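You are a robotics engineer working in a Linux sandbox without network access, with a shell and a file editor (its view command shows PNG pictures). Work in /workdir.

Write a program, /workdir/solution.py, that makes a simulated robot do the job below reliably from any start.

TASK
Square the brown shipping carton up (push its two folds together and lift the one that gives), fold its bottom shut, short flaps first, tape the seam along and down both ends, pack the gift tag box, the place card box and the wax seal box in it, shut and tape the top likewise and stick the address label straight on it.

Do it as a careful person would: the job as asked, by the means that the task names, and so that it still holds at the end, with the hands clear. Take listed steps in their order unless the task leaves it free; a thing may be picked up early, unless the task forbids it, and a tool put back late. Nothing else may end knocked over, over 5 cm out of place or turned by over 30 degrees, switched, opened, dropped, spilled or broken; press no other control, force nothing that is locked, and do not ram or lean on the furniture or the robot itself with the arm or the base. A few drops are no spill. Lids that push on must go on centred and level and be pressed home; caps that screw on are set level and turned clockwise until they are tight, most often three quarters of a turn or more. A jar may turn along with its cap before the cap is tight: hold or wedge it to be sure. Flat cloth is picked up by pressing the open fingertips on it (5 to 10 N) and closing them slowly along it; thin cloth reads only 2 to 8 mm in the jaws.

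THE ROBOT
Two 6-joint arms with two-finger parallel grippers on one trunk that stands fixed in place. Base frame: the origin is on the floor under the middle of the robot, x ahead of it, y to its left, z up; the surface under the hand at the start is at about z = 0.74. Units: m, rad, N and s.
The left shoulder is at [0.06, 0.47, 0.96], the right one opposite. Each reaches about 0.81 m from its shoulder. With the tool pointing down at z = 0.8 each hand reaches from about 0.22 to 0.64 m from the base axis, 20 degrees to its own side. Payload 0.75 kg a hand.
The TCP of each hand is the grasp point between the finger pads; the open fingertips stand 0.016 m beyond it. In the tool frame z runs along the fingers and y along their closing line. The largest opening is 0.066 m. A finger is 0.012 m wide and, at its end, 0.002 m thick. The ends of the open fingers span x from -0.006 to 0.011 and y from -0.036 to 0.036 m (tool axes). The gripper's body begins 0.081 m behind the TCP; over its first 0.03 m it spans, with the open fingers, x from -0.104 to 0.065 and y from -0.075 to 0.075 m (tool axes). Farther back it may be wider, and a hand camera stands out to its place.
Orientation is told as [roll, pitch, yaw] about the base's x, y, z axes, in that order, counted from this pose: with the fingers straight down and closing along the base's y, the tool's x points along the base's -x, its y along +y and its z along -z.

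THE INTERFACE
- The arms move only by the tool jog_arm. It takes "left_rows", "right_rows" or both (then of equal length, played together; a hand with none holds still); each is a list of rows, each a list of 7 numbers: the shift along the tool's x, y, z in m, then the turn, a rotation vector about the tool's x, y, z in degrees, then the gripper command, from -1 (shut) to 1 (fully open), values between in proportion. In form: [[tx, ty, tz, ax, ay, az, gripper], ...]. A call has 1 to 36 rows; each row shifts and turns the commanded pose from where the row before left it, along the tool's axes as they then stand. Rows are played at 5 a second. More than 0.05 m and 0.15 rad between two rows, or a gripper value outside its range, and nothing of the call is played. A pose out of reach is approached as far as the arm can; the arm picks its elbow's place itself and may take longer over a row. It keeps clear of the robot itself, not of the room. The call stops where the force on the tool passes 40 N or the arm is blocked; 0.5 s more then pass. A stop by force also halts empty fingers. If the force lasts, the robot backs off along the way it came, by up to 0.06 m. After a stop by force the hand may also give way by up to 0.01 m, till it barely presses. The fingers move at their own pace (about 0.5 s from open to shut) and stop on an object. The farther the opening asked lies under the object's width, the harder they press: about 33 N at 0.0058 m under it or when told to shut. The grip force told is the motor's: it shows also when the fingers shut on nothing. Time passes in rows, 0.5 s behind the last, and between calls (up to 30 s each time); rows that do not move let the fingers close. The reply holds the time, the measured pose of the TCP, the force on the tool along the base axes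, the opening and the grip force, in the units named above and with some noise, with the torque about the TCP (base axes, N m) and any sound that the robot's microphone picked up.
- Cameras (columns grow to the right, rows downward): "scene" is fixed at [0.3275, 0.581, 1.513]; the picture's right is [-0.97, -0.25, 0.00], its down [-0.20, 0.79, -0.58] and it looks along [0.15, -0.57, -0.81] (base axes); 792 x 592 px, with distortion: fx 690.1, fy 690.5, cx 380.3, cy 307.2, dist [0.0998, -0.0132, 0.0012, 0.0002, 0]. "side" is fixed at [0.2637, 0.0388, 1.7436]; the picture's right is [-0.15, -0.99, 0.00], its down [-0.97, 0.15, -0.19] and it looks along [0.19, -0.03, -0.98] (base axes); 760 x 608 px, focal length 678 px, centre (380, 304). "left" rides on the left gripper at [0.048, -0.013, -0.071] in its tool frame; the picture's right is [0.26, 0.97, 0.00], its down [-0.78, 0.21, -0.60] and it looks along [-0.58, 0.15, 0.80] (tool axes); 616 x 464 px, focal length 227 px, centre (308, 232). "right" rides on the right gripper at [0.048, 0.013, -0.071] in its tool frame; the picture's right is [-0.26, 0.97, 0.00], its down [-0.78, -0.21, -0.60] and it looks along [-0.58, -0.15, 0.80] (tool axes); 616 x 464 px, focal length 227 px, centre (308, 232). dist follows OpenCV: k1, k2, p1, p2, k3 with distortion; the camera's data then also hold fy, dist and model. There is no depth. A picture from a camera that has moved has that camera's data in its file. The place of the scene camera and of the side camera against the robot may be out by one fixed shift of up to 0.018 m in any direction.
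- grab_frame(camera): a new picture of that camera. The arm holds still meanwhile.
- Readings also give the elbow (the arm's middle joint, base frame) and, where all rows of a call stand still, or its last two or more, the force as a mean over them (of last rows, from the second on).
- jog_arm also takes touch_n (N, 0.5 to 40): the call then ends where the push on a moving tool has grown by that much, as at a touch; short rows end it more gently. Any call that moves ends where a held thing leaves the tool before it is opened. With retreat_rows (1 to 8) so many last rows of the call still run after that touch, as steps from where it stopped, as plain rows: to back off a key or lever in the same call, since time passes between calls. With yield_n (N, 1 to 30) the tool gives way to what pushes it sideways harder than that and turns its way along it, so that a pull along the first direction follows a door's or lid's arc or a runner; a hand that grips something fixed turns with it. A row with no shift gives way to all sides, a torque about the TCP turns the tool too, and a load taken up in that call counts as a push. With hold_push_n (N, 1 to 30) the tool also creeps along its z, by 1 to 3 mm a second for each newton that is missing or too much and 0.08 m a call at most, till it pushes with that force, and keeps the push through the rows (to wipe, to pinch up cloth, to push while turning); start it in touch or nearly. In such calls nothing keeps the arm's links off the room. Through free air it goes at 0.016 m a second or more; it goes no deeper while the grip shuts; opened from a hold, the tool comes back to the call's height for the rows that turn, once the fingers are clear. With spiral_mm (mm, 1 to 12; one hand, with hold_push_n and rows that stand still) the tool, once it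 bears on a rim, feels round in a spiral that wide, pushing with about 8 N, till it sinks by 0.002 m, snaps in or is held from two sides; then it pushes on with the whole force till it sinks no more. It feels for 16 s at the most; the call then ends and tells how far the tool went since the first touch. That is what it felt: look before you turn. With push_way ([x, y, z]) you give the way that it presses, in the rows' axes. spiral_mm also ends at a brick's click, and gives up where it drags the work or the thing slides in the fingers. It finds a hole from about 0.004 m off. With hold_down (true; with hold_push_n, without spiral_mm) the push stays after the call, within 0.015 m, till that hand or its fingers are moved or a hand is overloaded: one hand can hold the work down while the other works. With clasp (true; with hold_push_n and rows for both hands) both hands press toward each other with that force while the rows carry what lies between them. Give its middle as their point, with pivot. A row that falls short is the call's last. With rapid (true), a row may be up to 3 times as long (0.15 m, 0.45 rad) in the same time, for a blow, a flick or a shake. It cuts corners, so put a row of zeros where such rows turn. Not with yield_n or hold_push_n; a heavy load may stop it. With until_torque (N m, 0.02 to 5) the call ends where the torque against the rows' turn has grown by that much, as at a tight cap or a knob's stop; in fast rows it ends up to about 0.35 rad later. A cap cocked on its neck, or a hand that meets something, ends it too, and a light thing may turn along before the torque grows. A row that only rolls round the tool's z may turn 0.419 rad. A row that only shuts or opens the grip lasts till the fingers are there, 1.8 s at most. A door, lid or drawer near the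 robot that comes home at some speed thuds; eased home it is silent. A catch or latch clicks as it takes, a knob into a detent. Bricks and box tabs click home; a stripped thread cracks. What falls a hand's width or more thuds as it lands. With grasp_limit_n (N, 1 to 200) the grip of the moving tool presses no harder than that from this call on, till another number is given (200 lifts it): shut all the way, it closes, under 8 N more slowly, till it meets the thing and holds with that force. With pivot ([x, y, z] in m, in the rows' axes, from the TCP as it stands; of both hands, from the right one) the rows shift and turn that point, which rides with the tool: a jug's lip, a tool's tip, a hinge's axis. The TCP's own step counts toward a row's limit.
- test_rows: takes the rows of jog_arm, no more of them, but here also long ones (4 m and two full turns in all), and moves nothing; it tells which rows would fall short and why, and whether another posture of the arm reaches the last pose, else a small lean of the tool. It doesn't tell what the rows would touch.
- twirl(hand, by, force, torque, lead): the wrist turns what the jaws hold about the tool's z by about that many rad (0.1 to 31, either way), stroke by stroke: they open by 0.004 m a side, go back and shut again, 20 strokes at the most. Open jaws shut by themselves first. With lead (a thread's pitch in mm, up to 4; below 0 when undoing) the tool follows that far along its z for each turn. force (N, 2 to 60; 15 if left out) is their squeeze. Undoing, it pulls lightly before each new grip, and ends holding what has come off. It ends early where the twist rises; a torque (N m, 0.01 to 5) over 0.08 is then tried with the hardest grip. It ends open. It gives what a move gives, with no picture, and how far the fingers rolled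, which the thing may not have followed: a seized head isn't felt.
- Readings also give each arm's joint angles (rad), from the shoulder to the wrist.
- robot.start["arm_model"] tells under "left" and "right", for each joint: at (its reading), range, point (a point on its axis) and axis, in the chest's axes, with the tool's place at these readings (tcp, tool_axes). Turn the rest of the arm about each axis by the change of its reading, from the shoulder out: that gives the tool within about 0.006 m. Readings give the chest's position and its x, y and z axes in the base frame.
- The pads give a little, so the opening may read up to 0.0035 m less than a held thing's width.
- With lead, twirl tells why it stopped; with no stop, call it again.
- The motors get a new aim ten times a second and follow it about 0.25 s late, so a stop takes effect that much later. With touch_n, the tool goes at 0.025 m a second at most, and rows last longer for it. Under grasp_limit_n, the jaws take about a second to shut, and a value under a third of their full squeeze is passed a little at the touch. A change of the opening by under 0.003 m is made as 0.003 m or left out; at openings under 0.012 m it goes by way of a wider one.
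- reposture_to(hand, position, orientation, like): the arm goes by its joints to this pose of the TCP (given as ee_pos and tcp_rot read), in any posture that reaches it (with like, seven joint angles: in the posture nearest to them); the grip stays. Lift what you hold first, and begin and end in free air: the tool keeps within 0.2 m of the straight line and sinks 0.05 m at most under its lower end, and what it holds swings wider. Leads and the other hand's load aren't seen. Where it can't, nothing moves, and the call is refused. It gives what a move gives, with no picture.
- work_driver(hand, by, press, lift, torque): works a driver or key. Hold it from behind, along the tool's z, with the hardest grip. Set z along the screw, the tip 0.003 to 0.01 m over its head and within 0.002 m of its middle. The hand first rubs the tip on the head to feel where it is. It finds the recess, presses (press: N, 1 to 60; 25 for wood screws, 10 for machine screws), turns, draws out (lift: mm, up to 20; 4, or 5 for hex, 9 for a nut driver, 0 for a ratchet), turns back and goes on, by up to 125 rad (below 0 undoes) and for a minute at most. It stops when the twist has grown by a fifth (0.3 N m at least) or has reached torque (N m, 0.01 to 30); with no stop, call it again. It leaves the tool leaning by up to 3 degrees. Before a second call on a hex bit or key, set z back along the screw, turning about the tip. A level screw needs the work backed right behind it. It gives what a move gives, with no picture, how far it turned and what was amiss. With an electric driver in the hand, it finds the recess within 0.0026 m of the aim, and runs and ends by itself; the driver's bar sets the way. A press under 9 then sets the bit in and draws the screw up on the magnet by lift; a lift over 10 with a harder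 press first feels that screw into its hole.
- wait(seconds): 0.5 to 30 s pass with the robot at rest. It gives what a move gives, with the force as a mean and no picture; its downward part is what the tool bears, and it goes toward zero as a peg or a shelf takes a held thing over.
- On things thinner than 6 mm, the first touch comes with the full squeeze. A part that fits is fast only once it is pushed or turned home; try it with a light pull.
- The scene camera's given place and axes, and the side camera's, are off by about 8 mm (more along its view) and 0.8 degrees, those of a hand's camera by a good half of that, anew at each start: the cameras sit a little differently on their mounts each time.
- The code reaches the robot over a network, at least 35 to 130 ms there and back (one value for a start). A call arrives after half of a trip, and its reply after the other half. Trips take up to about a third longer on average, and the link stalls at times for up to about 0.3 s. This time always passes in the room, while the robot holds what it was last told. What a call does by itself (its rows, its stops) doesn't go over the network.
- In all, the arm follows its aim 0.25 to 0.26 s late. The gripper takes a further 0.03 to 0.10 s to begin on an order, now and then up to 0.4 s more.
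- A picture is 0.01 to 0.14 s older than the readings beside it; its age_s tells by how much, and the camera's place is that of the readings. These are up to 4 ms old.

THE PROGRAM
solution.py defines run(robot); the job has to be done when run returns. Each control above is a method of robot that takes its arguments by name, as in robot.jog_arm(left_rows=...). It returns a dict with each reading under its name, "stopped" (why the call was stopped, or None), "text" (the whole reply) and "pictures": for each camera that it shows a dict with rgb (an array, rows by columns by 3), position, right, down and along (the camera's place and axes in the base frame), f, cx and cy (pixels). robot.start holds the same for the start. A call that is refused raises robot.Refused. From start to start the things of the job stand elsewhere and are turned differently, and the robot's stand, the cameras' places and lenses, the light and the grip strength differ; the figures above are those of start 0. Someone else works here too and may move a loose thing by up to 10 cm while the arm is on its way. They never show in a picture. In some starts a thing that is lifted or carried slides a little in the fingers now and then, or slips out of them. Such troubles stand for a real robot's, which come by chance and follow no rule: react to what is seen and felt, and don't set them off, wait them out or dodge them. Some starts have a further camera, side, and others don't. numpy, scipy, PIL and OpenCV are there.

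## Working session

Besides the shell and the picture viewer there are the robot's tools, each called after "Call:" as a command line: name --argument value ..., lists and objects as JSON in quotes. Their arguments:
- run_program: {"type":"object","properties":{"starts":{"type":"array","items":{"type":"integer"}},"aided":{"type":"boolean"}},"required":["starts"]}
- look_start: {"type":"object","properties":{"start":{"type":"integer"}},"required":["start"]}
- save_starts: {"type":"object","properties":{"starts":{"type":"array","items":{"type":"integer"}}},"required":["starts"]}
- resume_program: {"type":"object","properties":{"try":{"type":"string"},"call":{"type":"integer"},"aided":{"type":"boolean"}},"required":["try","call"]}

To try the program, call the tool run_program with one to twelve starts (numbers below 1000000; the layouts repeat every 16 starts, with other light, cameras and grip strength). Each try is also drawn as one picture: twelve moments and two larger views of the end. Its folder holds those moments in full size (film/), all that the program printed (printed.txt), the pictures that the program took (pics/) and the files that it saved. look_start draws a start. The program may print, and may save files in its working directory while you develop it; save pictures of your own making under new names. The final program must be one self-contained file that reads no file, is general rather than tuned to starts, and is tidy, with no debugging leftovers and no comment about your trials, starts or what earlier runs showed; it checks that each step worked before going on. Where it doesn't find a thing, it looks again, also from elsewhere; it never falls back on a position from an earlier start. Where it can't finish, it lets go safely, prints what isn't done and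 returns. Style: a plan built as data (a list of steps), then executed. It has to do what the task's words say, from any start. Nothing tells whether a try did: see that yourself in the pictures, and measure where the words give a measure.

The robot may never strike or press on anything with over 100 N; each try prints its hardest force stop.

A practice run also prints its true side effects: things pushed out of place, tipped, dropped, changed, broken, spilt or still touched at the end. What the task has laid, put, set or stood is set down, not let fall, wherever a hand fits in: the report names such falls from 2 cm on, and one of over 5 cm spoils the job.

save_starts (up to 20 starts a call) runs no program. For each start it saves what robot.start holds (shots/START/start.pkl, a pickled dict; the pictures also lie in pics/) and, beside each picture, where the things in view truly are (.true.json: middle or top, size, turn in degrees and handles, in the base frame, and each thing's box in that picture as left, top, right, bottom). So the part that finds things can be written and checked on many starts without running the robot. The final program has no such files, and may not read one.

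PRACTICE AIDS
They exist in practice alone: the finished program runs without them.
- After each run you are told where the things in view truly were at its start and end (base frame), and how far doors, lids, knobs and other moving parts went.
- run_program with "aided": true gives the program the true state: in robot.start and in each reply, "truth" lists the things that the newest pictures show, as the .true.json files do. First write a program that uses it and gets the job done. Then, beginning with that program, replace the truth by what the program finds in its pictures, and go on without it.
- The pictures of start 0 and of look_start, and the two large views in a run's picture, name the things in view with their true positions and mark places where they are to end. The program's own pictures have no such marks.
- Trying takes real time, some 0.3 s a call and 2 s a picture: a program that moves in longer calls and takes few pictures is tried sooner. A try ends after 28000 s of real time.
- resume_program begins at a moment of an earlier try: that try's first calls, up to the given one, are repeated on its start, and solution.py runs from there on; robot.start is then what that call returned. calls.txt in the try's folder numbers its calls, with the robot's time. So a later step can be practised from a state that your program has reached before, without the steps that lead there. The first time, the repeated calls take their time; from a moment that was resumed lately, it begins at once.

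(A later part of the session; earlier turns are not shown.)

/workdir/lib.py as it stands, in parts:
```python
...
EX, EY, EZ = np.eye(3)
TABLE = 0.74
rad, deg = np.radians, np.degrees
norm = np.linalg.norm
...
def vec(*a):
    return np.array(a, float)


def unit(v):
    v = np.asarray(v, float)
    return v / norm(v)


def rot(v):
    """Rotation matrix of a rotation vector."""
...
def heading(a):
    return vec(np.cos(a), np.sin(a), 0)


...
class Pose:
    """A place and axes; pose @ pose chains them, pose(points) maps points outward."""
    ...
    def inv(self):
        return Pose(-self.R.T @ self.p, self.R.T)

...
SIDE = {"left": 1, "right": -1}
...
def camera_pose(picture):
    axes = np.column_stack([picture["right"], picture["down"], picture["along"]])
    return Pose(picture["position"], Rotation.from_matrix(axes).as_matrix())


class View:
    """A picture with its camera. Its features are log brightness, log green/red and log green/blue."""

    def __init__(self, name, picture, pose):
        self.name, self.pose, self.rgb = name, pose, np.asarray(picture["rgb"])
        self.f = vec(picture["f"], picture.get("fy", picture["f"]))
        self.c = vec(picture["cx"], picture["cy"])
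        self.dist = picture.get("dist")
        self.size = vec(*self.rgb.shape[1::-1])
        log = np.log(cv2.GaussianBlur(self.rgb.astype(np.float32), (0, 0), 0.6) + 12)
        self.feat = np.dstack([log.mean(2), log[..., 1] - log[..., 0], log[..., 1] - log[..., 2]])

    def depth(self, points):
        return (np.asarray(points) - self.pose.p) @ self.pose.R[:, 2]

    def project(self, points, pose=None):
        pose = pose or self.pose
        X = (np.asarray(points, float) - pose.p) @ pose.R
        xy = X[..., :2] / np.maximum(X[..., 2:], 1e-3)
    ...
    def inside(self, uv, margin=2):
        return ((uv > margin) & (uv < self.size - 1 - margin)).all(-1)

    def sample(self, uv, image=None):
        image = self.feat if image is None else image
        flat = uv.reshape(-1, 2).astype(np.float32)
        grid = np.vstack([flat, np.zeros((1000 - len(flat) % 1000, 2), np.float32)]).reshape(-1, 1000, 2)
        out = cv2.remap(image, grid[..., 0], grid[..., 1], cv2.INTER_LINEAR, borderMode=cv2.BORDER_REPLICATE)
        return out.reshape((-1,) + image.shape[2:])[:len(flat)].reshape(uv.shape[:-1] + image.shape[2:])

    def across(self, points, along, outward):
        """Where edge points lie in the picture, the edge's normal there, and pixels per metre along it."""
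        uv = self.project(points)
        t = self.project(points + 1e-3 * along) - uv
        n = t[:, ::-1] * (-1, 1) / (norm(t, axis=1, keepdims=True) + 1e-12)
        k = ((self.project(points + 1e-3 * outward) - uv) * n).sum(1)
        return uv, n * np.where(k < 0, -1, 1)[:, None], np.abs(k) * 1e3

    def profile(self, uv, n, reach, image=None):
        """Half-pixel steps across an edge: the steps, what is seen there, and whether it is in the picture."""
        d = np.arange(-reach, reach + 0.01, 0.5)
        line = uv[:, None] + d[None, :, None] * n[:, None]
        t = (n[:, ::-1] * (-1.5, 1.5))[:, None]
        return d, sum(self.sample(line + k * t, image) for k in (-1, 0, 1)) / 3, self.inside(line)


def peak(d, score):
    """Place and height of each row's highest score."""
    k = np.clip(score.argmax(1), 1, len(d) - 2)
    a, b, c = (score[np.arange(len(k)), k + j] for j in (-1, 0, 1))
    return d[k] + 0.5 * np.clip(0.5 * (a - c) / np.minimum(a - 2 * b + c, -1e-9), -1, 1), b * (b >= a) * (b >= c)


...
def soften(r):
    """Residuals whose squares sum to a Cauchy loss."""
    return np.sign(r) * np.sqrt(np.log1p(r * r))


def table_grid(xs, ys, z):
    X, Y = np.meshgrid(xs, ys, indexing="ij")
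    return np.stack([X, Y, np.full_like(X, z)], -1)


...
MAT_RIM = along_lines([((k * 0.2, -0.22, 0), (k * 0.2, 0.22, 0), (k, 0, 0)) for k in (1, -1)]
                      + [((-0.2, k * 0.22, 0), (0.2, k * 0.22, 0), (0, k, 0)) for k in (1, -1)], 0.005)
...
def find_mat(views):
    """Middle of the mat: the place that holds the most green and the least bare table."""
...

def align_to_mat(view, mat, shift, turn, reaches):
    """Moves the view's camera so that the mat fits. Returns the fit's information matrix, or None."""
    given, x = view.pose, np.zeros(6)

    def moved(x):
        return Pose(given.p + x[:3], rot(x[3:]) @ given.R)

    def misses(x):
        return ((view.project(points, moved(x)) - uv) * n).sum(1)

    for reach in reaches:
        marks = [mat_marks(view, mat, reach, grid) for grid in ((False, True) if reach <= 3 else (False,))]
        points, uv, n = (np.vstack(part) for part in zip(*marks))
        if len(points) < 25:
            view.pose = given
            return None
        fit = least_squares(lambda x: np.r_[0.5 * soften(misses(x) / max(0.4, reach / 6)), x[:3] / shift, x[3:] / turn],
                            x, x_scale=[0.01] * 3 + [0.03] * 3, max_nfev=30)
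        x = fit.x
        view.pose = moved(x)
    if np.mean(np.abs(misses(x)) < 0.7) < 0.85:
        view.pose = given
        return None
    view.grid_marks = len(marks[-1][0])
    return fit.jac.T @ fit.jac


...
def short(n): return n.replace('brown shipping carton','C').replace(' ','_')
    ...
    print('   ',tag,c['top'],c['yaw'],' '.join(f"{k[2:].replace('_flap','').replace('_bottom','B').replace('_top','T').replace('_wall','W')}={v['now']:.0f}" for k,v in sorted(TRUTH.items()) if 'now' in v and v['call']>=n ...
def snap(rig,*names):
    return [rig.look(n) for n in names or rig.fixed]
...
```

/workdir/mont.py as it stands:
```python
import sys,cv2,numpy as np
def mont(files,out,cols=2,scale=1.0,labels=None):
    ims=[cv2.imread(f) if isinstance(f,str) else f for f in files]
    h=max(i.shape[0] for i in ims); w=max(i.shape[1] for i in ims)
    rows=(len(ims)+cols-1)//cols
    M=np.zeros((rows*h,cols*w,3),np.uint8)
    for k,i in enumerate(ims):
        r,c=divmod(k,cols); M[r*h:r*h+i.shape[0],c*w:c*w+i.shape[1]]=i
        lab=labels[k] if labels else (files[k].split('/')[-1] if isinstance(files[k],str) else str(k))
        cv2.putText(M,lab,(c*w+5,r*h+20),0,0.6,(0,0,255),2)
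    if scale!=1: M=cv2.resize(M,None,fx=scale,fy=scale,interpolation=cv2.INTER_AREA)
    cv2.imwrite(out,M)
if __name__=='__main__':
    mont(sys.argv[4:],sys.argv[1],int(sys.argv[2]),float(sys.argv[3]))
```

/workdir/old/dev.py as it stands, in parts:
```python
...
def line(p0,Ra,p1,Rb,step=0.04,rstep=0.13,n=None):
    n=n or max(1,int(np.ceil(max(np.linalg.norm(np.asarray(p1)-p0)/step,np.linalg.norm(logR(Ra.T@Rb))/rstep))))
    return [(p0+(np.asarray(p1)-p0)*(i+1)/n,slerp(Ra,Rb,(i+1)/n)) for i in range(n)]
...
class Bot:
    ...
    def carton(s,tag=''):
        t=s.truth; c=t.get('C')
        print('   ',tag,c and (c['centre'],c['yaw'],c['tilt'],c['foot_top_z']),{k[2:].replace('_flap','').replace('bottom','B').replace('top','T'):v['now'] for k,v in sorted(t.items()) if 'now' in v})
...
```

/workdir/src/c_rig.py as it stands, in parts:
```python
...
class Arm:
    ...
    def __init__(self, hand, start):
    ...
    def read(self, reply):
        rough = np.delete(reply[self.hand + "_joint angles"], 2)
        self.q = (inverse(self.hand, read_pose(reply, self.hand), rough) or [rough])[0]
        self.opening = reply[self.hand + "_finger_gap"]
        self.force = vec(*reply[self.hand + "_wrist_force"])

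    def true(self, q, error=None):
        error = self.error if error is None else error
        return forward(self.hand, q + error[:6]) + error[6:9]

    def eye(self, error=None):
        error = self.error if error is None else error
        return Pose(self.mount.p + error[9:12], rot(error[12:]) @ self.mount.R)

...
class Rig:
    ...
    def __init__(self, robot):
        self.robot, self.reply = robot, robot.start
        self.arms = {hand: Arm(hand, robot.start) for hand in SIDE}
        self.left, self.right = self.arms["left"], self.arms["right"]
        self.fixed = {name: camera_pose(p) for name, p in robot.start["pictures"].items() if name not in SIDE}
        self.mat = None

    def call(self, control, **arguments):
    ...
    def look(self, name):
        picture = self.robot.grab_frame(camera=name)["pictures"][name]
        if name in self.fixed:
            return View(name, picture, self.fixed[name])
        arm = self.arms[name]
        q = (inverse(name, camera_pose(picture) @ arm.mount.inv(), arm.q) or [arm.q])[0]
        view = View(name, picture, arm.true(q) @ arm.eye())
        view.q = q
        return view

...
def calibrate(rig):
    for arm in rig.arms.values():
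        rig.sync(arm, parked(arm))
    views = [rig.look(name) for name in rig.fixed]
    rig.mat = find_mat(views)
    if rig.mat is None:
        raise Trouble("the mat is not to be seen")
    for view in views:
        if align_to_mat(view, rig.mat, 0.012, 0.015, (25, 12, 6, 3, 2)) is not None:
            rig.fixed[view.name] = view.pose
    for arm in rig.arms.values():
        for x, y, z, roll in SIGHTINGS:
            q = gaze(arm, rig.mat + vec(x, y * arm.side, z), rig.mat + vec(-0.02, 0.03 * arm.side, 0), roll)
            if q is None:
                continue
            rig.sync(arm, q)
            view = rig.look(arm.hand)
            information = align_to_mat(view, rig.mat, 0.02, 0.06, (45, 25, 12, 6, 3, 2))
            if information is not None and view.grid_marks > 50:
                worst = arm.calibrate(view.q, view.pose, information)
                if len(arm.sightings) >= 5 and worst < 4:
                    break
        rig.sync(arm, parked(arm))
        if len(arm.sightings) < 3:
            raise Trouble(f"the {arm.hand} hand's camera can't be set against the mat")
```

```bash
cd /workdir; cat > src/d_models.py <<'E'
# ---------------------------------------------------------------- fitting block models to pictures

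CORNERS = np.array([[x, y, z] for x in (-1, 1) for y in (-1, 1) for z in (-1, 1)], float)


def block_edges(half, step):
    """Points on a block's twelve edges, with each edge's direction and the normals of its two faces."""
    out = []
    for i in range(3):
        j, k = (i + 1) % 3, (i + 2) % 3
        count = int(2 * half[i] / step)
        for a in (-1, 1):
            for b in (-1, 1):
                for t in (np.arange(count) + 0.5) / max(count, 1) * 2 - 1:
                    e = np.eye(3)
                    out.append([t * half[i] * e[i] + a * half[j] * e[j] + b * half[k] * e[k], e[i], a * e[j], b * e[k]])
    return np.array(out)


def silhouette(view, blocks):
    mask = np.zeros(view.rgb.shape[:2], np.uint8)
    for pose, half in blocks:
        corners = pose(CORNERS * half)
        if view.depth(corners).min() > 0.005:
            hull = cv2.convexHull(np.int32(np.clip(view.project(corners), -4000, 4000) * 16))
            cv2.fillConvexPoly(mask, hull, 1, shift=4)
    return mask


def edge_marks(view, points, along, outward, reach, gate):
    """Which edge points are found in the picture, where, and the normal there. gate(inner, outer) tells by colour."""
    uv, n, _ = view.across(points, along, outward)
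    d, f, seen = view.profile(uv, n, reach + 2.5, view.stack)
    good = gate(f[:, :-10, :3], f[:, 10:, :3]) & seen[:, :-10] & seen[:, 10:]
    slope = norm(f[:, 6:-4, 3:] - f[:, 4:-6, 3:], axis=-1)
    off, height = peak(d[5:-5], slope * good / (1 + (d[5:-5] / (1.5 * reach)) ** 2))
    return height > 5, uv + off[:, None] * n, n


def fit_blocks(views, model, x0, spread, gate, reaches=(0.02, 0.01, 0.005, 0.003), step=0.008):
    """Fits the outline of model(x), a list of (pose, half sizes), to the views. Returns x, its spread and its support."""
    edges = [block_edges(half, step) for _, half in model(x0)]
    x, marks, fit = np.array(x0, float), [], None

    def points(x):
        return np.vstack([pose(e[:, 0]) for (pose, _), e in zip(model(x), edges)])

    def misses(x):
        at = points(x)
        return np.concatenate([((view.project(at[index]) - uv) * n).sum(1) / px for view, index, uv, n, px in marks])

    for reach in reaches:
        blocks, at, marks, offered = model(x), points(x), [], 0
        along, n1, n2 = (np.vstack([e[:, k] @ pose.R.T for (pose, _), e in zip(blocks, edges)]) for k in (1, 2, 3))
        for view in views:
            ray = at - view.pose.p
            index = np.flatnonzero(((ray * n1).sum(1) * (ray * n2).sum(1) < 0) & (view.depth(at) > 0.03)
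                                   & view.inside(view.project(at), 4))
            if len(index) == 0:
                continue
            uv, n, _ = view.across(at[index], along[index], (n1 + n2)[index])
            mask = silhouette(view, blocks)
            index = index[(view.sample(uv + 2 * n, mask) == 0) & (view.sample(uv + 4 * n, mask) == 0)]
            if len(index) == 0:
                continue
            px = float(np.clip(round(reach * view.f[0] / np.median(view.depth(at[index]))), 2, 30))
            found, uv, n = edge_marks(view, at[index], along[index], (n1 + n2)[index], px, gate)
            marks.append((view, index[found], uv[found], n[found], max(0.6, px / 5)))
            offered += len(index)
        if sum(len(m[1]) for m in marks) < 8:
            return np.array(x0, float), np.array(spread, float), 0.0
        fit = least_squares(lambda y: np.r_[0.6 * soften(misses(x0 + y * spread)), y], (x - x0) / spread, max_nfev=15)
        x = x0 + fit.x * spread
    return x, np.sqrt(np.diag(np.linalg.inv(fit.jac.T @ fit.jac))) * spread, np.sum(np.abs(misses(x)) < 1.5) / offered


def is_card(f):
    return (f[..., 1] < -0.05) & (f[..., 1] > -0.33) & (f[..., 2] > 0.08) & (f[..., 2] - f[..., 1] > 0.2)


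def is_tape(f):
    return (f[..., 2] > 0.5) & (f[..., 1] < -0.12) & (f[..., 2] > -1.25 * f[..., 1])


def is_robot(f):
    return (f[..., 0] < -0.75) & (np.abs(f[..., 1]) < 0.13) & (np.abs(f[..., 2]) < 0.15)


def card_edge(inner, outer):
    return ((is_card(inner) | is_tape(inner)) & ~is_robot(outer)
            & ((outer[..., 2] - outer[..., 1] < 0.16) | ((outer[..., 1] < -0.36) & ~is_tape(outer))))


# ---------------------------------------------------------------- the carton

LENGTH, WIDTH, HEIGHT, CARD, FLAP = 0.21, 0.15, 0.091, 0.0035, 0.076
WALLS = ("front", "right", "back", "left")


def carton_blocks(pose, shear, flaps):
    """The carton's walls and flaps. Its frame lies in the middle of the front wall's inner face: x toward the right
    wall, y toward the top, z into the carton. shear is 90 degrees when square; flaps[end][wall], bottom first, is 0
    for a flap in line with its wall and 90 degrees for a shut one."""
    side = WIDTH * vec(np.cos(shear), 0, np.sin(shear))
    corners = [-LENGTH / 2 * EX, LENGTH / 2 * EX, LENGTH / 2 * EX + side, -LENGTH / 2 * EX + side]
    blocks = []
    for k in range(4):
        a, b = corners[k], corners[(k + 1) % 4]
        x = unit(b - a)
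        z = np.cross(x, EY)
        wall = pose @ Pose((a + b) / 2 - CARD / 2 * z, np.column_stack([x, EY, z]))
        span, high = (LENGTH / 2, HEIGHT / 2) if k % 2 == 0 else (WIDTH / 2, HEIGHT / 2 - 0.004)
        blocks.append((wall, vec(span, high, CARD / 2)))
        for end, sign in enumerate((-1, 1)):
            flap = wall @ Pose(sign * high * EY, rot(sign * flaps[end][k] * EX)) @ Pose(sign * FLAP / 2 * EY)
            blocks.append((flap, vec(span - (0.002 if k % 2 == 0 else 0.005), FLAP / 2, CARD / 2)))
    return blocks


def colour_map(views, test, xs, ys, z):
    """The share of views in which a level plane shows that colour, less those in which it shows another."""
    grid = table_grid(xs, ys, z)
    score = np.zeros(grid.shape[:2], np.float32)
    for view in views:
        uv = view.project(grid)
        f = view.sample(uv, view.stack)[..., :3]
        score += np.where(test(f), 1.0, np.where(is_robot(f), 0.0, -1.0)) * view.inside(uv) / len(views)
    return grid, score


def best_rectangle(grid, score, size, yaws):
    """The place and yaw of the rectangle that covers the most score."""
    cell, best = grid[1, 0, 0] - grid[0, 0, 0], (-np.inf, None, None)
    r = int(norm(size) / 2 / cell) + 1
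    offsets = table_grid(np.arange(-r, r + 1) * cell, np.arange(-r, r + 1) * cell, 0)
    for yaw in yaws:
        kernel = (np.abs(offsets @ rot(yaw * EZ))[..., :2] < np.asarray(size) / 2).all(-1).astype(np.float32)
        cover = cv2.filter2D(score, -1, kernel / kernel.sum(), borderType=cv2.BORDER_CONSTANT)
        if cover.max() > best[0]:
            best = (cover.max(), grid[np.unravel_index(cover.argmax(), cover.shape)], yaw)
    return best


def lying(x):
    """The carton's frame when it lies on its front wall at x[:2], turned by x[2]."""
    return Pose(vec(x[0], x[1], TABLE + CARD), rot(x[2] * EZ))


def find_flat(views, mat):
    grid, score = colour_map(views, is_card, mat[0] + np.arange(-0.3, 0.22, 0.005), mat[1] + np.arange(-0.4, 0.4, 0.005), TABLE + 0.01)
    _, middle, yaw = best_rectangle(grid, score, (LENGTH + WIDTH, HEIGHT + 2 * FLAP), rad(np.arange(-150, -29, 4)))
    x0 = np.r_[(middle - WIDTH / 2 * heading(yaw))[:2], yaw]
    return fit_blocks(views, lambda x: carton_blocks(lying(x), rad(2), np.zeros((2, 4))), x0, vec(0.02, 0.02, 0.1), card_edge)


E
python3 - <<'E'
s=open('/workdir/src/b_vis.py').read()
s=s.replace('''        self.feat = np.dstack([log.mean(2), log[..., 1] - log[..., 0], log[..., 1] - log[..., 2]])
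''','''        self.feat = np.dstack([log.mean(2), log[..., 1] - log[..., 0], log[..., 1] - log[..., 2]])
        self.balance(white)

    def balance(self, white):
        """Stacks the features, counted from those of the bare table, on the picture's own colours."""
        self.white = white
        self.stack = np.dstack([self.feat - np.float32(white), np.exp(self.log)])
''').replace("def __init__(self, name, picture, pose):","def __init__(self, name, picture, pose, white=(5.45, 0, 0.02)):").replace("        log = np.log(cv2","        self.log = log = np.log(cv2")
s=s.replace('''        out = cv2.remap(image, grid[..., 0], grid[..., 1], cv2.INTER_LINEAR, borderMode=cv2.BORDER_REPLICATE)
''','''        out = cv2.remap(image, grid[..., 0], grid[..., 1], cv2.INTER_LINEAR, borderMode=cv2.BORDER_REPLICATE)
''')
s=s.replace('''def align_to_mat(''','''def table_white(view, mat):
    """The features of the bare table round the mat."""
    points = mat + MAT_RIM[0] + 0.015 * MAT_RIM[2]
    uv = view.project(points)
    f = view.sample(uv)[view.inside(uv) & (view.depth(points) > 0.03)]
    f = f[(f[:, 0] > 4.6) & (np.abs(f[:, 1]) < 0.13) & (np.abs(f[:, 2]) < 0.16)]
    return np.median(f[f[:, 0] >= np.median(f[:, 0])], 0) if len(f) > 20 else view.white


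def align_to_mat(''')
open('/workdir/src/b_vis.py','w').write(s)
s=open('/workdir/src/c_rig.py').read()
s=s.replace("        self.mat = None\n","        self.white = {name: vec(5.45, 0, 0.02) for name in robot.start[\"pictures\"]}\n        self.mat = None\n")
s=s.replace("View(name, picture, self.fixed[name])","View(name, picture, self.fixed[name], self.white[name])").replace("arm.true(q) @ arm.eye())\n        view.q","arm.true(q) @ arm.eye(), self.white[name])\n        view.q")
s=s.replace("            rig.fixed[view.name] = view.pose\n","            rig.fixed[view.name] = view.pose\n        rig.white[view.name] = table_white(view, rig.mat)\n")
s=s.replace("                worst = arm.cal","                rig.white[arm.hand] = table_white(view, rig.mat)\n                worst = arm.cal")
open('/workdir/src/c_rig.py','w').write(s)
s=open('/workdir/src/z_dev.py').read()
s=s.replace("def snap(",'''def draw(view,blocks,col=(255,0,0),k=1,im=None):
    if im is None: im=cv2.resize(view.rgb[...,::-1],None,fx=k,fy=k,interpolation=cv2.INTER_CUBIC)
    for pose,half in blocks:
        P=pose(CORNERS*half)
        if view.depth(P).min()<0.005: continue
        uv=np.int32(((view.project(P)+0.5)*k-0.5)*16)
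        for i in range(8):
            for j in range(i):
                if np.sum(CORNERS[i]!=CORNERS[j])==1: cv2.line(im,tuple(uv[i]),tuple(uv[j]),col,1,cv2.LINE_AA,4)
    return im
def crop(view,im,centre,size,k=1,out=480):
    uv=(view.project(centre)+0.5)*k; r=size/2*view.f[0]/view.depth(centre)*k
    M=np.array([[out/2/r,0,out/2-uv[0]*out/2/r],[0,out/2/r,out/2-uv[1]*out/2/r]])
    return cv2.warpAffine(im,M,(out,out),flags=cv2.INTER_CUBIC)
def snap(''')
open('/workdir/src/z_dev.py','w').write(s)
E
./mk; cat > t.py <<'E'
from lib import *
from mont import mont
import json
ims=[]
for i in range(16):
    s=pickle.load(open(f'shots/{i}/start.pkl','rb'))
    T={short(t['name']):t for t in json.load(open(f'shots/{i}/pics/000_side.true.json'))['things']}
    V=[View(n,p,camera_pose(p)) for n,p in s['pictures'].items() if n not in SIDE]
    mat=find_mat(V)
    C=T['C_inside']; u=heading(rad(C['yaw'])); w=np.cross(EZ,u); c=vec(*C['top'][:2],0.75)+0.0395*w
    for v in V:
        align_to_mat(v,mat,0.012,0.015,(25,12,6,3,2)); v.balance(table_white(v,mat))
    t=time.time(); o=f'{i}'
    for W in (V,V[:1],V[1:]):
        x,sd,sup=find_flat(W,mat); o+=f' | {np.round((x[:2]-c[:2])*1e3,1)} {deg(x[2])-C["yaw"]:.1f} {sup:.2f}'
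    print(o,round(time.time()-t,1))
    if i in(5,4): ims.append(crop(V[0],draw(V[0],carton_blocks(lying(x),rad(2),np.zeros((2,4))),k=3),c+0.075*u,0.45,3,900))
mont(ims,'v/a.png',2)
E
python3 t.py
```

```text
0 | [ 4.9 15.6] 0.4 0.68 | [ 4.9 15.9] 0.4 0.73 | [ 4.8 15.5] 0.5 0.65 0.6
1 | [-6.   5.9] -0.1 0.67 | [-6.6  3.4] -0.1 0.76 | [-6.6  6.8] 0.0 0.69 0.5
2 | [-1.4  0.5] 0.0 0.66 | [-1.  -0.6] 0.0 0.75 | [-1.6  0.8] -0.1 0.63 0.5
3 | [ 5.5 12.4] 0.2 0.81 | [ 5.7 13.2] 0.1 0.75 | [ 5.5 12.3] 0.2 0.86 0.5
4 | [11.1  0.6] 0.2 0.66 | [10.9 -0. ] 0.2 0.66 | [11.3  1.1] 0.2 0.66 0.5
5 | [15.7 -4.3] 0.1 0.70 | [15.7 -5.1] 0.1 0.89 | [15.1 -3. ] 0.3 0.65 0.6
6 | [-13.3  -1.2] 0.3 0.72 | [-13.3  -0.6] 0.2 0.83 | [-13.4  -1.5] 0.4 0.56 0.5
7 | [-13.5   3.1] -0.1 0.56 | [-13.4  -0.4] 0.1 0.56 | [-13.   4.] -0.3 0.67 0.5
8 | [-12.9   3.3] -0.1 0.75 | [-13.3   3.2] -0.1 0.81 | [-12.7   3.4] -0.1 0.69 0.5
9 | [ 6.8 17. ] 0.6 0.72 | [ 7.8 18.3] 0.5 0.83 | [ 6.7 16.5] 0.6 0.63 0.6
10 | [-2.9  3. ] 0.2 0.70 | [-1.8  3.7] 0.1 0.56 | [-3.4  2.7] 0.3 0.80 0.9
11 | [-1.2  7. ] -0.2 0.62 | [-2.2  7.9] 0.2 0.59 | [-1.2  6.3] -0.3 0.73 0.6
12 | [-9.   1.3] -0.2 0.70 | [-8.9  1.7] -0.3 0.84 | [-9.   1.2] -0.1 0.56 0.6
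13 | [ 1.4 -7.9] -0.2 0.78 | [ 1.5 -9.7] -0.1 0.81 | [ 1.4 -7.2] -0.2 0.72 0.6
14 | [9.6 1.6] 0.0 0.53 | [ 9.5 -0.5] 0.1 0.51 | [9.3 2.4] 0.1 0.58 0.5
15 | [ 5.  -0.8] -0.0 0.48 | [ 4.8 -1.4] 0.1 0.49 | [5.3 0.1] -0.1 0.44 0.5
```

```bash
cd /workdir; ls; wc -l src/*
```

```text
__pycache__
calib.pkl
e.py
lib.py
mk
mont.py
old
pics
runs
shots
solution.py
src
start0
t.py
v
  130 src/a_geo.py
  176 src/b_vis.py
  253 src/c_rig.py
  155 src/d_models.py
   78 src/z_dev.py
  792 total
```

```bash
cd /workdir; cat src/a_geo.py src/c_rig.py
```

```text
import cv2
import numpy as np
from scipy.optimize import least_squares
from scipy.spatial.transform import Rotation

# ---------------------------------------------------------------- geometry

EX, EY, EZ = np.eye(3)
TABLE = 0.74
rad, deg = np.radians, np.degrees
norm = np.linalg.norm


class Trouble(Exception):
    """A step did not come off."""


def vec(*a):
    return np.array(a, float)


def unit(v):
    v = np.asarray(v, float)
    return v / norm(v)


def rot(v):
    """Rotation matrix of a rotation vector."""
    t = norm(v)
    if t < 1e-12:
        return np.eye(3)
    x, y, z = np.asarray(v) / t
    k = np.array([[0, -z, y], [z, 0, -x], [-y, x, 0]])
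    return np.eye(3) + np.sin(t) * k + (1 - np.cos(t)) * k @ k


def rotvec(R):
    return Rotation.from_matrix(R).as_rotvec()


def wrap(a, period=2 * np.pi):
    return (a + period / 2) % period - period / 2


def heading(a):
    return vec(np.cos(a), np.sin(a), 0)


def aim(z, x):
    """Axes whose z is as given and whose x lies as near as it can to the given one."""
    z = unit(z)
    x = unit(x - z * (z @ np.asarray(x, float)))
    return np.column_stack([x, np.cross(z, x), z])


class Pose:
    """A place and axes; pose @ pose chains them, pose(points) maps points outward."""

    def __init__(self, p=(0, 0, 0), R=np.eye(3)):
        self.p, self.R = np.array(p, float), np.array(R, float)

    def __matmul__(self, other):
        return Pose(self.p + self.R @ other.p, self.R @ other.R)

    def __call__(self, points):
        return np.asarray(points, float) @ self.R.T + self.p

    def __add__(self, shift):
        return Pose(self.p + shift, self.R)

    def inv(self):
        return Pose(-self.R.T @ self.p, self.R.T)

    def toward(self, other, t):
        return Pose(self.p + t * (other.p - self.p), self.R @ rot(t * rotvec(self.R.T @ other.R)))

    def gap(self, other):
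        return norm(other.p - self.p), norm(rotvec(self.R.T @ other.R))


# ---------------------------------------------------------------- the arms' kinematics

SIDE = {"left": 1, "right": -1}
Q_LOW = vec(-3.054, -1.815, 0.035, -3.054, -1.832, -3.054)
Q_HIGH = vec(3.054, 1.221, 3.106, 3.054, 2.199, 3.054)
UPPER, CRANK, FORE, HAND = np.hypot(0.3, 0.06), np.arctan2(0.06, 0.3), 0.3, 0.2
DOWN = np.diag([-1.0, 1.0, -1.0])
FLANGE = np.array([[0, 0, 1], [0, 1, 0], [-1, 0, 0.0]])
TIP = vec(0.004, 0, 0.016)


def shoulder(hand):
    return vec(0.06, 0.47 * SIDE[hand], 0.96)


def chain(hand, q):
    """Points on the six joint axes, the axes and the pose of the TCP."""
    s, base = SIDE[hand], shoulder(hand)
    R1 = rot(-s * q[0] * EZ)
    elbow = base + R1 @ rot(q[1] * EY) @ vec(0.06, 0, 0.3)
    R3 = R1 @ rot((q[1] + q[2] - np.pi / 2) * EY)
    wrist = elbow + FORE * R3[:, 0]
    R4 = R3 @ rot(-s * q[3] * EX)
    R6 = R4 @ rot(q[4] * EY) @ rot(-s * q[5] * EX)
    axes = [-s * EZ, R1[:, 1], R1[:, 1], -s * R3[:, 0], R4[:, 1], -s * R6[:, 0]]
    points = [base, base, elbow, wrist, wrist, wrist]
    return np.array(points), np.array(axes), Pose(wrist + HAND * R6[:, 0], R6 @ FLANGE)


def forward(hand, q):
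    return chain(hand, q)[2]


def inverse(hand, pose, near):
    """Elbow-up joint angles for a pose, the nearest to `near` first; limits are not checked."""
    s = SIDE[hand]
    w = pose.p - HAND * pose.R[:, 2] - shoulder(hand)
    c = (w @ w - UPPER ** 2 - FORE ** 2) / (2 * UPPER * FORE)
    if abs(c) > 1:
        return []
    bend = np.arccos(c)
    q1 = -s * np.arctan2(w[1], w[0])
    q2 = np.arctan2(np.hypot(w[0], w[1]), w[2]) - np.arctan2(FORE * np.sin(bend), UPPER + FORE * c) - CRANK
    q3 = bend + CRANK
    M = (rot(-s * q1 * EZ) @ rot((q2 + q3 - np.pi / 2) * EY)).T @ pose.R @ FLANGE.T
    found = [vec(q1, q2, q3, -s * np.arctan2(k * M[1, 0], -k * M[2, 0]), k * np.arccos(np.clip(M[0, 0], -1, 1)),
                 -s * np.arctan2(k * M[0, 1], k * M[0, 2])) for k in (1, -1)]
    return sorted(found, key=lambda q: np.abs(q - near)[3:].sum())


# ---------------------------------------------------------------- moving the arms

LAG = rad(vec(0.1, 0.8, 0.48, 0.25, 0.27, 0.2))         # how far friction keeps each joint behind its command
GIVE = rad(vec(0.2, 0.21, 0.3, 1.6, 1.6, 1.6))          # how far each joint gives to a torque of 1 N m
ERROR_SPREAD = np.r_[rad(vec(0.8, 0.5, 0.5, 3, 2, 3)), 0.012, 0.012, 0.002, [0.0035] * 3, [rad(0.5)] * 3]


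def read_pose(reply, hand):
    return Pose(reply[hand + "_ee_pos"], Rotation.from_euler("xyz", reply[hand + "_tcp_rot"]).as_matrix() @ DOWN)


def tips_at(point, R):
    """The pose of the TCP that puts the middle of the fingertips at a point."""
    return Pose(point - R @ TIP, R)


class Arm:
    """One arm: how its true pose differs from its readings, and what to command to reach a true pose."""

    def __init__(self, hand, start):
        self.hand, self.side = hand, SIDE[hand]
        self.error = np.zeros(15)                       # joint offsets, shift of the base, shift and turn of the camera
        self.sightings = []
        self.command = read_pose(start, hand)
        self.mount = self.command.inv() @ camera_pose(start["pictures"][hand])
        self.read(start)
        self.aim = self.q.copy()                        # the joint readings that the last row was meant to give
        self.trend, self.bias = np.zeros(6), np.zeros(6)
        self.grip, self.load, self.push = 1.0, (0.0, np.zeros(3)), np.zeros(3)

    def read(self, reply):
        rough = np.delete(reply[self.hand + "_joint angles"], 2)
        self.q = (inverse(self.hand, read_pose(reply, self.hand), rough) or [rough])[0]
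        self.opening = reply[self.hand + "_finger_gap"]
        self.force = vec(*reply[self.hand + "_wrist_force"])

    def true(self, q, error=None):
        error = self.error if error is None else error
        return forward(self.hand, q + error[:6]) + error[6:9]

    def eye(self, error=None):
        error = self.error if error is None else error
        return Pose(self.mount.p + error[9:12], rot(error[12:]) @ self.mount.R)

    @property
    def pose(self):
        return self.true(self.q)

    @property
    def goal(self):
        return self.true(self.aim)

    def solve(self, pose, near=None, margin=0.06):
        """The joint readings for a true pose, or None."""
        near = self.aim if near is None else near
        for q in inverse(self.hand, pose + -self.error[6:9], near + self.error[:6]):
            q = q - self.error[:6]
            if (q > Q_LOW + margin).all() and (q < Q_HIGH - margin).all() and q[2] > CRANK + 0.15:
                return q
        return None

    def sag(self, q):
        """How far the joints give under the arm's own weight, the load and the push that is asked for."""
        points, axes, tcp = chain(self.hand, q)
        weight = -9.81 * EZ
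        loads = [(points[2], 0.7 * weight, 2), (points[3], 0.5 * weight, 3), (tcp((-0.015, 0, -0.12)), 0.3 * weight, 6),
                 (tcp(self.load[1]), self.load[0] * weight, 6), (tcp(TIP), -self.push, 6)]
        torque = sum((np.cross(at - points, force) * axes).sum(1) * (np.arange(6) < n) for at, force, n in loads)
        return GIVE * torque + self.bias

    def row(self, q):
        """The next row, for the joints to come to rest at q."""
        self.trend = np.clip(self.trend + (q - self.aim) / rad(0.12), -1, 1)
        ask = q - self.sag(q) + LAG * self.trend
        ask[2] = max(ask[2], CRANK + 0.1)
        command = forward(self.hand, np.clip(ask, Q_LOW + 0.01, Q_HIGH - 0.01))
        step = self.command.inv() @ command
        shift, turn = step.p, rotvec(step.R)
        shift, turn = shift * min(1, 0.0495 / (norm(shift) + 1e-12)), turn * min(1, 0.149 / (norm(turn) + 1e-12))
        self.command, self.aim = self.command @ Pose(shift, rot(turn)), q
        return [float(x) for x in (*shift, *deg(turn), self.grip)]

    def calibrate(self, q, pose, information):
        """Takes in one sighting of the camera's true pose at the joint readings q."""
        floor = np.diag([0.0005 ** 2] * 3 + [0.002 ** 2] * 3)
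        weight = np.linalg.cholesky(np.linalg.inv(np.linalg.inv(information) + floor)).T
        self.sightings.append((q, pose, weight))

        def misses(x):
            out = []
            for q, seen, weight in self.sightings:
                eye = self.true(q, x * ERROR_SPREAD) @ self.eye(x * ERROR_SPREAD)
                out.append(weight @ np.r_[seen.p - eye.p, rotvec(seen.R @ eye.R.T)])
            return np.concatenate(out)

        fit = least_squares(lambda x: np.r_[misses(x), x], self.error / ERROR_SPREAD, loss="soft_l1", f_scale=2.0)
        self.error = fit.x * ERROR_SPREAD
        return np.abs(misses(fit.x)).max()


class Rig:
    """Both arms and all cameras, in the frame in which the mat lies where it was first seen."""

    def __init__(self, robot):
        self.robot, self.reply = robot, robot.start
        self.arms = {hand: Arm(hand, robot.start) for hand in SIDE}
        self.left, self.right = self.arms["left"], self.arms["right"]
        self.fixed = {name: camera_pose(p) for name, p in robot.start["pictures"].items() if name not in SIDE}
        self.white = {name: vec(5.45, 0, 0.02) for name in robot.start["pictures"]}
        self.mat = None

    def call(self, control, **arguments):
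        self.reply = getattr(self.robot, control)(**arguments)
        for arm in self.arms.values():
            arm.read(self.reply)
        return self.reply

    def look(self, name):
        picture = self.robot.grab_frame(camera=name)["pictures"][name]
        if name in self.fixed:
            return View(name, picture, self.fixed[name], self.white[name])
        arm = self.arms[name]
        q = (inverse(name, camera_pose(picture) @ arm.mount.inv(), arm.q) or [arm.q])[0]
        view = View(name, picture, arm.true(q) @ arm.eye(), self.white[name])
        view.q = q
        return view

    def play(self, tracks, **options):
        """Plays joint tracks ({arm: [q, ...]}) together, a row for each entry. False where it was stopped."""
        count = max(len(track) for track in tracks.values())
        for first in range(0, count, 36):
            rows = {arm.hand + "_rows": [arm.row(track[min(k, len(track) - 1)]) for k in range(first, min(count, first + 36))]
                    for arm, track in tracks.items()}
            if self.call("jog_arm", **rows, **options)["stopped"]:
                for arm in tracks:
                    arm.command, arm.aim = read_pose(self.reply, arm.hand), arm.q.copy()
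                return False
        return True

    def follow(self, paths, **options):
        """Plays paths of true poses ({arm: [pose, ...]}) together, with more rows where one would be too long."""
        tracks = {}
        for arm, path in paths.items():
            tracks[arm] = [arm.aim]
            for pose in path:
                q = arm.solve(pose, tracks[arm][-1])
                if q is None or np.abs(q - tracks[arm][-1]).max() > 1.5:
                    raise Trouble(f"the {arm.hand} hand can't reach {np.round(pose.p, 3)}")
                tracks[arm].append(q)
        count = max(len(track) for track in tracks.values())
        fine = {arm: [] for arm in tracks}
        for k in range(1, count):
            ends = {arm: (track[min(k - 1, len(track) - 1)], track[min(k, len(track) - 1)]) for arm, track in tracks.items()}
            parts = max(joint_rows(arm, a, b) for arm, (a, b) in ends.items())
            for arm, (a, b) in ends.items():
                fine[arm] += [a + (b - a) * (j + 1) / parts for j in range(parts)]
        return self.play(fine, **options)

    def move(self, goals, speed=0.2, **options):
        """Straight lines through one or more poses ({arm: pose or [pose, ...]}), the hands keeping pace."""
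        goals = {arm: [arm.goal] + (list(goal) if isinstance(goal, list) else [goal]) for arm, goal in goals.items()}
        paths = {arm: [] for arm in goals}
        for k in range(1, max(len(goal) for goal in goals.values())):
            ends = {arm: (goal[min(k - 1, len(goal) - 1)], goal[min(k, len(goal) - 1)]) for arm, goal in goals.items()}
            parts = max(1, *(int(np.ceil(max(d, a / 3) * 5 / speed - 1e-6)) for d, a in (p.gap(q) for p, q in ends.values())))
            for arm, (a, b) in ends.items():
                paths[arm] += [a.toward(b, (j + 1) / parts) for j in range(parts)]
        return self.follow(paths, **options)

    def swing(self, goals):
        """Goes by the joints to poses or joint readings, through free air."""
        ends = {arm: arm.solve(goal) if isinstance(goal, Pose) else goal for arm, goal in goals.items()}
        if any(q is None for q in ends.values()):
            raise Trouble("a pose is out of reach")
        parts = max(joint_rows(arm, arm.aim, q) for arm, q in ends.items())
        return self.play({arm: [arm.aim + (q - arm.aim) * (j + 1) / parts for j in range(parts)] for arm, q in ends.items()})

    def sync(self, arm, q):
        """Goes by the joints to q, and leaves the commanded pose known exactly."""
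        arm.trend = np.clip(arm.trend + (q - arm.aim) / rad(0.12), -1, 1)
        arm.command, arm.aim = forward(arm.hand, q - arm.sag(q) + LAG * arm.trend), q
        self.call("reposture_to", hand=arm.hand, position=arm.command.p.tolist(), like=np.insert(q, 2, 0).tolist(),
                  orientation=Rotation.from_matrix(arm.command.R @ DOWN).as_euler("xyz").tolist())

    def settle(self, *arms):
        """In free air: learns by how much the joints have missed their aim, and makes up for it."""
        for arm in arms:
            miss = arm.q - arm.aim
            arm.bias += miss * np.where(miss * arm.trend < 0, 1.0, 0.7)
            arm.trend = np.where(np.abs(miss) > rad(0.15), -np.sign(miss), arm.trend)
        self.play({arm: [arm.aim] for arm in arms})

    def grip(self, grips, rows=1, **options):
        for arm, value in grips.items():
            arm.grip = value
        self.play({arm: [arm.aim] * rows for arm in grips}, **options)


def joint_rows(arm, a, b):
    """How many rows a straight move of the joints takes."""
    poses = [forward(arm.hand, a + (b - a) * t) for t in np.linspace(0, 1, 5 if np.abs(b - a).max() > 0.3 else 2)]
    rate = max(max(d / 0.044, turn / 0.135) for d, turn in (p.gap(q) for p, q in zip(poses, poses[1:]))) * (len(poses) - 1)
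    return max(1, int(np.ceil(max(rate, np.abs(b - a).max() / 0.25))))


# ---------------------------------------------------------------- calibration

# camera's place from the mat's middle (y to the hand's own side), height over the table, and the wrist's roll
SIGHTINGS = [(-0.13, 0.22, 0.36, 0.6), (-0.04, 0.14, 0.27, 2.3), (-0.17, 0.05, 0.27, 1.2), (-0.2, 0.15, 0.24, -0.8),
             (-0.02, 0.25, 0.30, -1.9), (-0.12, 0.1, 0.33, -0.2), (-0.1, 0.2, 0.3, 1.7)]


def parked(arm):
    return vec(0.25, -0.45, 1.75, 0, 1.75, 0.25)


def gaze(arm, eye, target, roll):
    """Joint readings that put the hand's camera at `eye`, looking at `target`, with the wrist rolled about so."""
    poses = [Pose(eye, aim(target - eye, heading(a))) @ arm.eye().inv() for a in np.arange(0, 2 * np.pi, 0.2)]
    found = [q for q in (arm.solve(pose, vec(0, 0, 0, 0, 1.5, roll), 0.15) for pose in poses) if q is not None]
    found = [q for q in found if q[2] > 0.55 and q[4] > 0.25 and abs(q[3]) < 1.4]
    return min(found, key=lambda q: abs(q[5] - roll), default=None)


def calibrate(rig):
    for arm in rig.arms.values():
        rig.sync(arm, parked(arm))
    views = [rig.look(name) for name in rig.fixed]
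    rig.mat = find_mat(views)
    if rig.mat is None:
        raise Trouble("the mat is not to be seen")
    for view in views:
        if align_to_mat(view, rig.mat, 0.012, 0.015, (25, 12, 6, 3, 2)) is not None:
            rig.fixed[view.name] = view.pose
        rig.white[view.name] = table_white(view, rig.mat)
    for arm in rig.arms.values():
        for x, y, z, roll in SIGHTINGS:
            q = gaze(arm, rig.mat + vec(x, y * arm.side, z), rig.mat + vec(-0.02, 0.03 * arm.side, 0), roll)
            if q is None:
                continue
            rig.sync(arm, q)
            view = rig.look(arm.hand)
            information = align_to_mat(view, rig.mat, 0.02, 0.06, (45, 25, 12, 6, 3, 2))
            if information is not None and view.grid_marks > 50:
                rig.white[arm.hand] = table_white(view, rig.mat)
                worst = arm.calibrate(view.q, view.pose, information)
                if len(arm.sightings) >= 5 and worst < 4:
                    break
        rig.sync(arm, parked(arm))
        if len(arm.sightings) < 3:
            raise Trouble(f"the {arm.hand} hand's camera can't be set against the mat")
```

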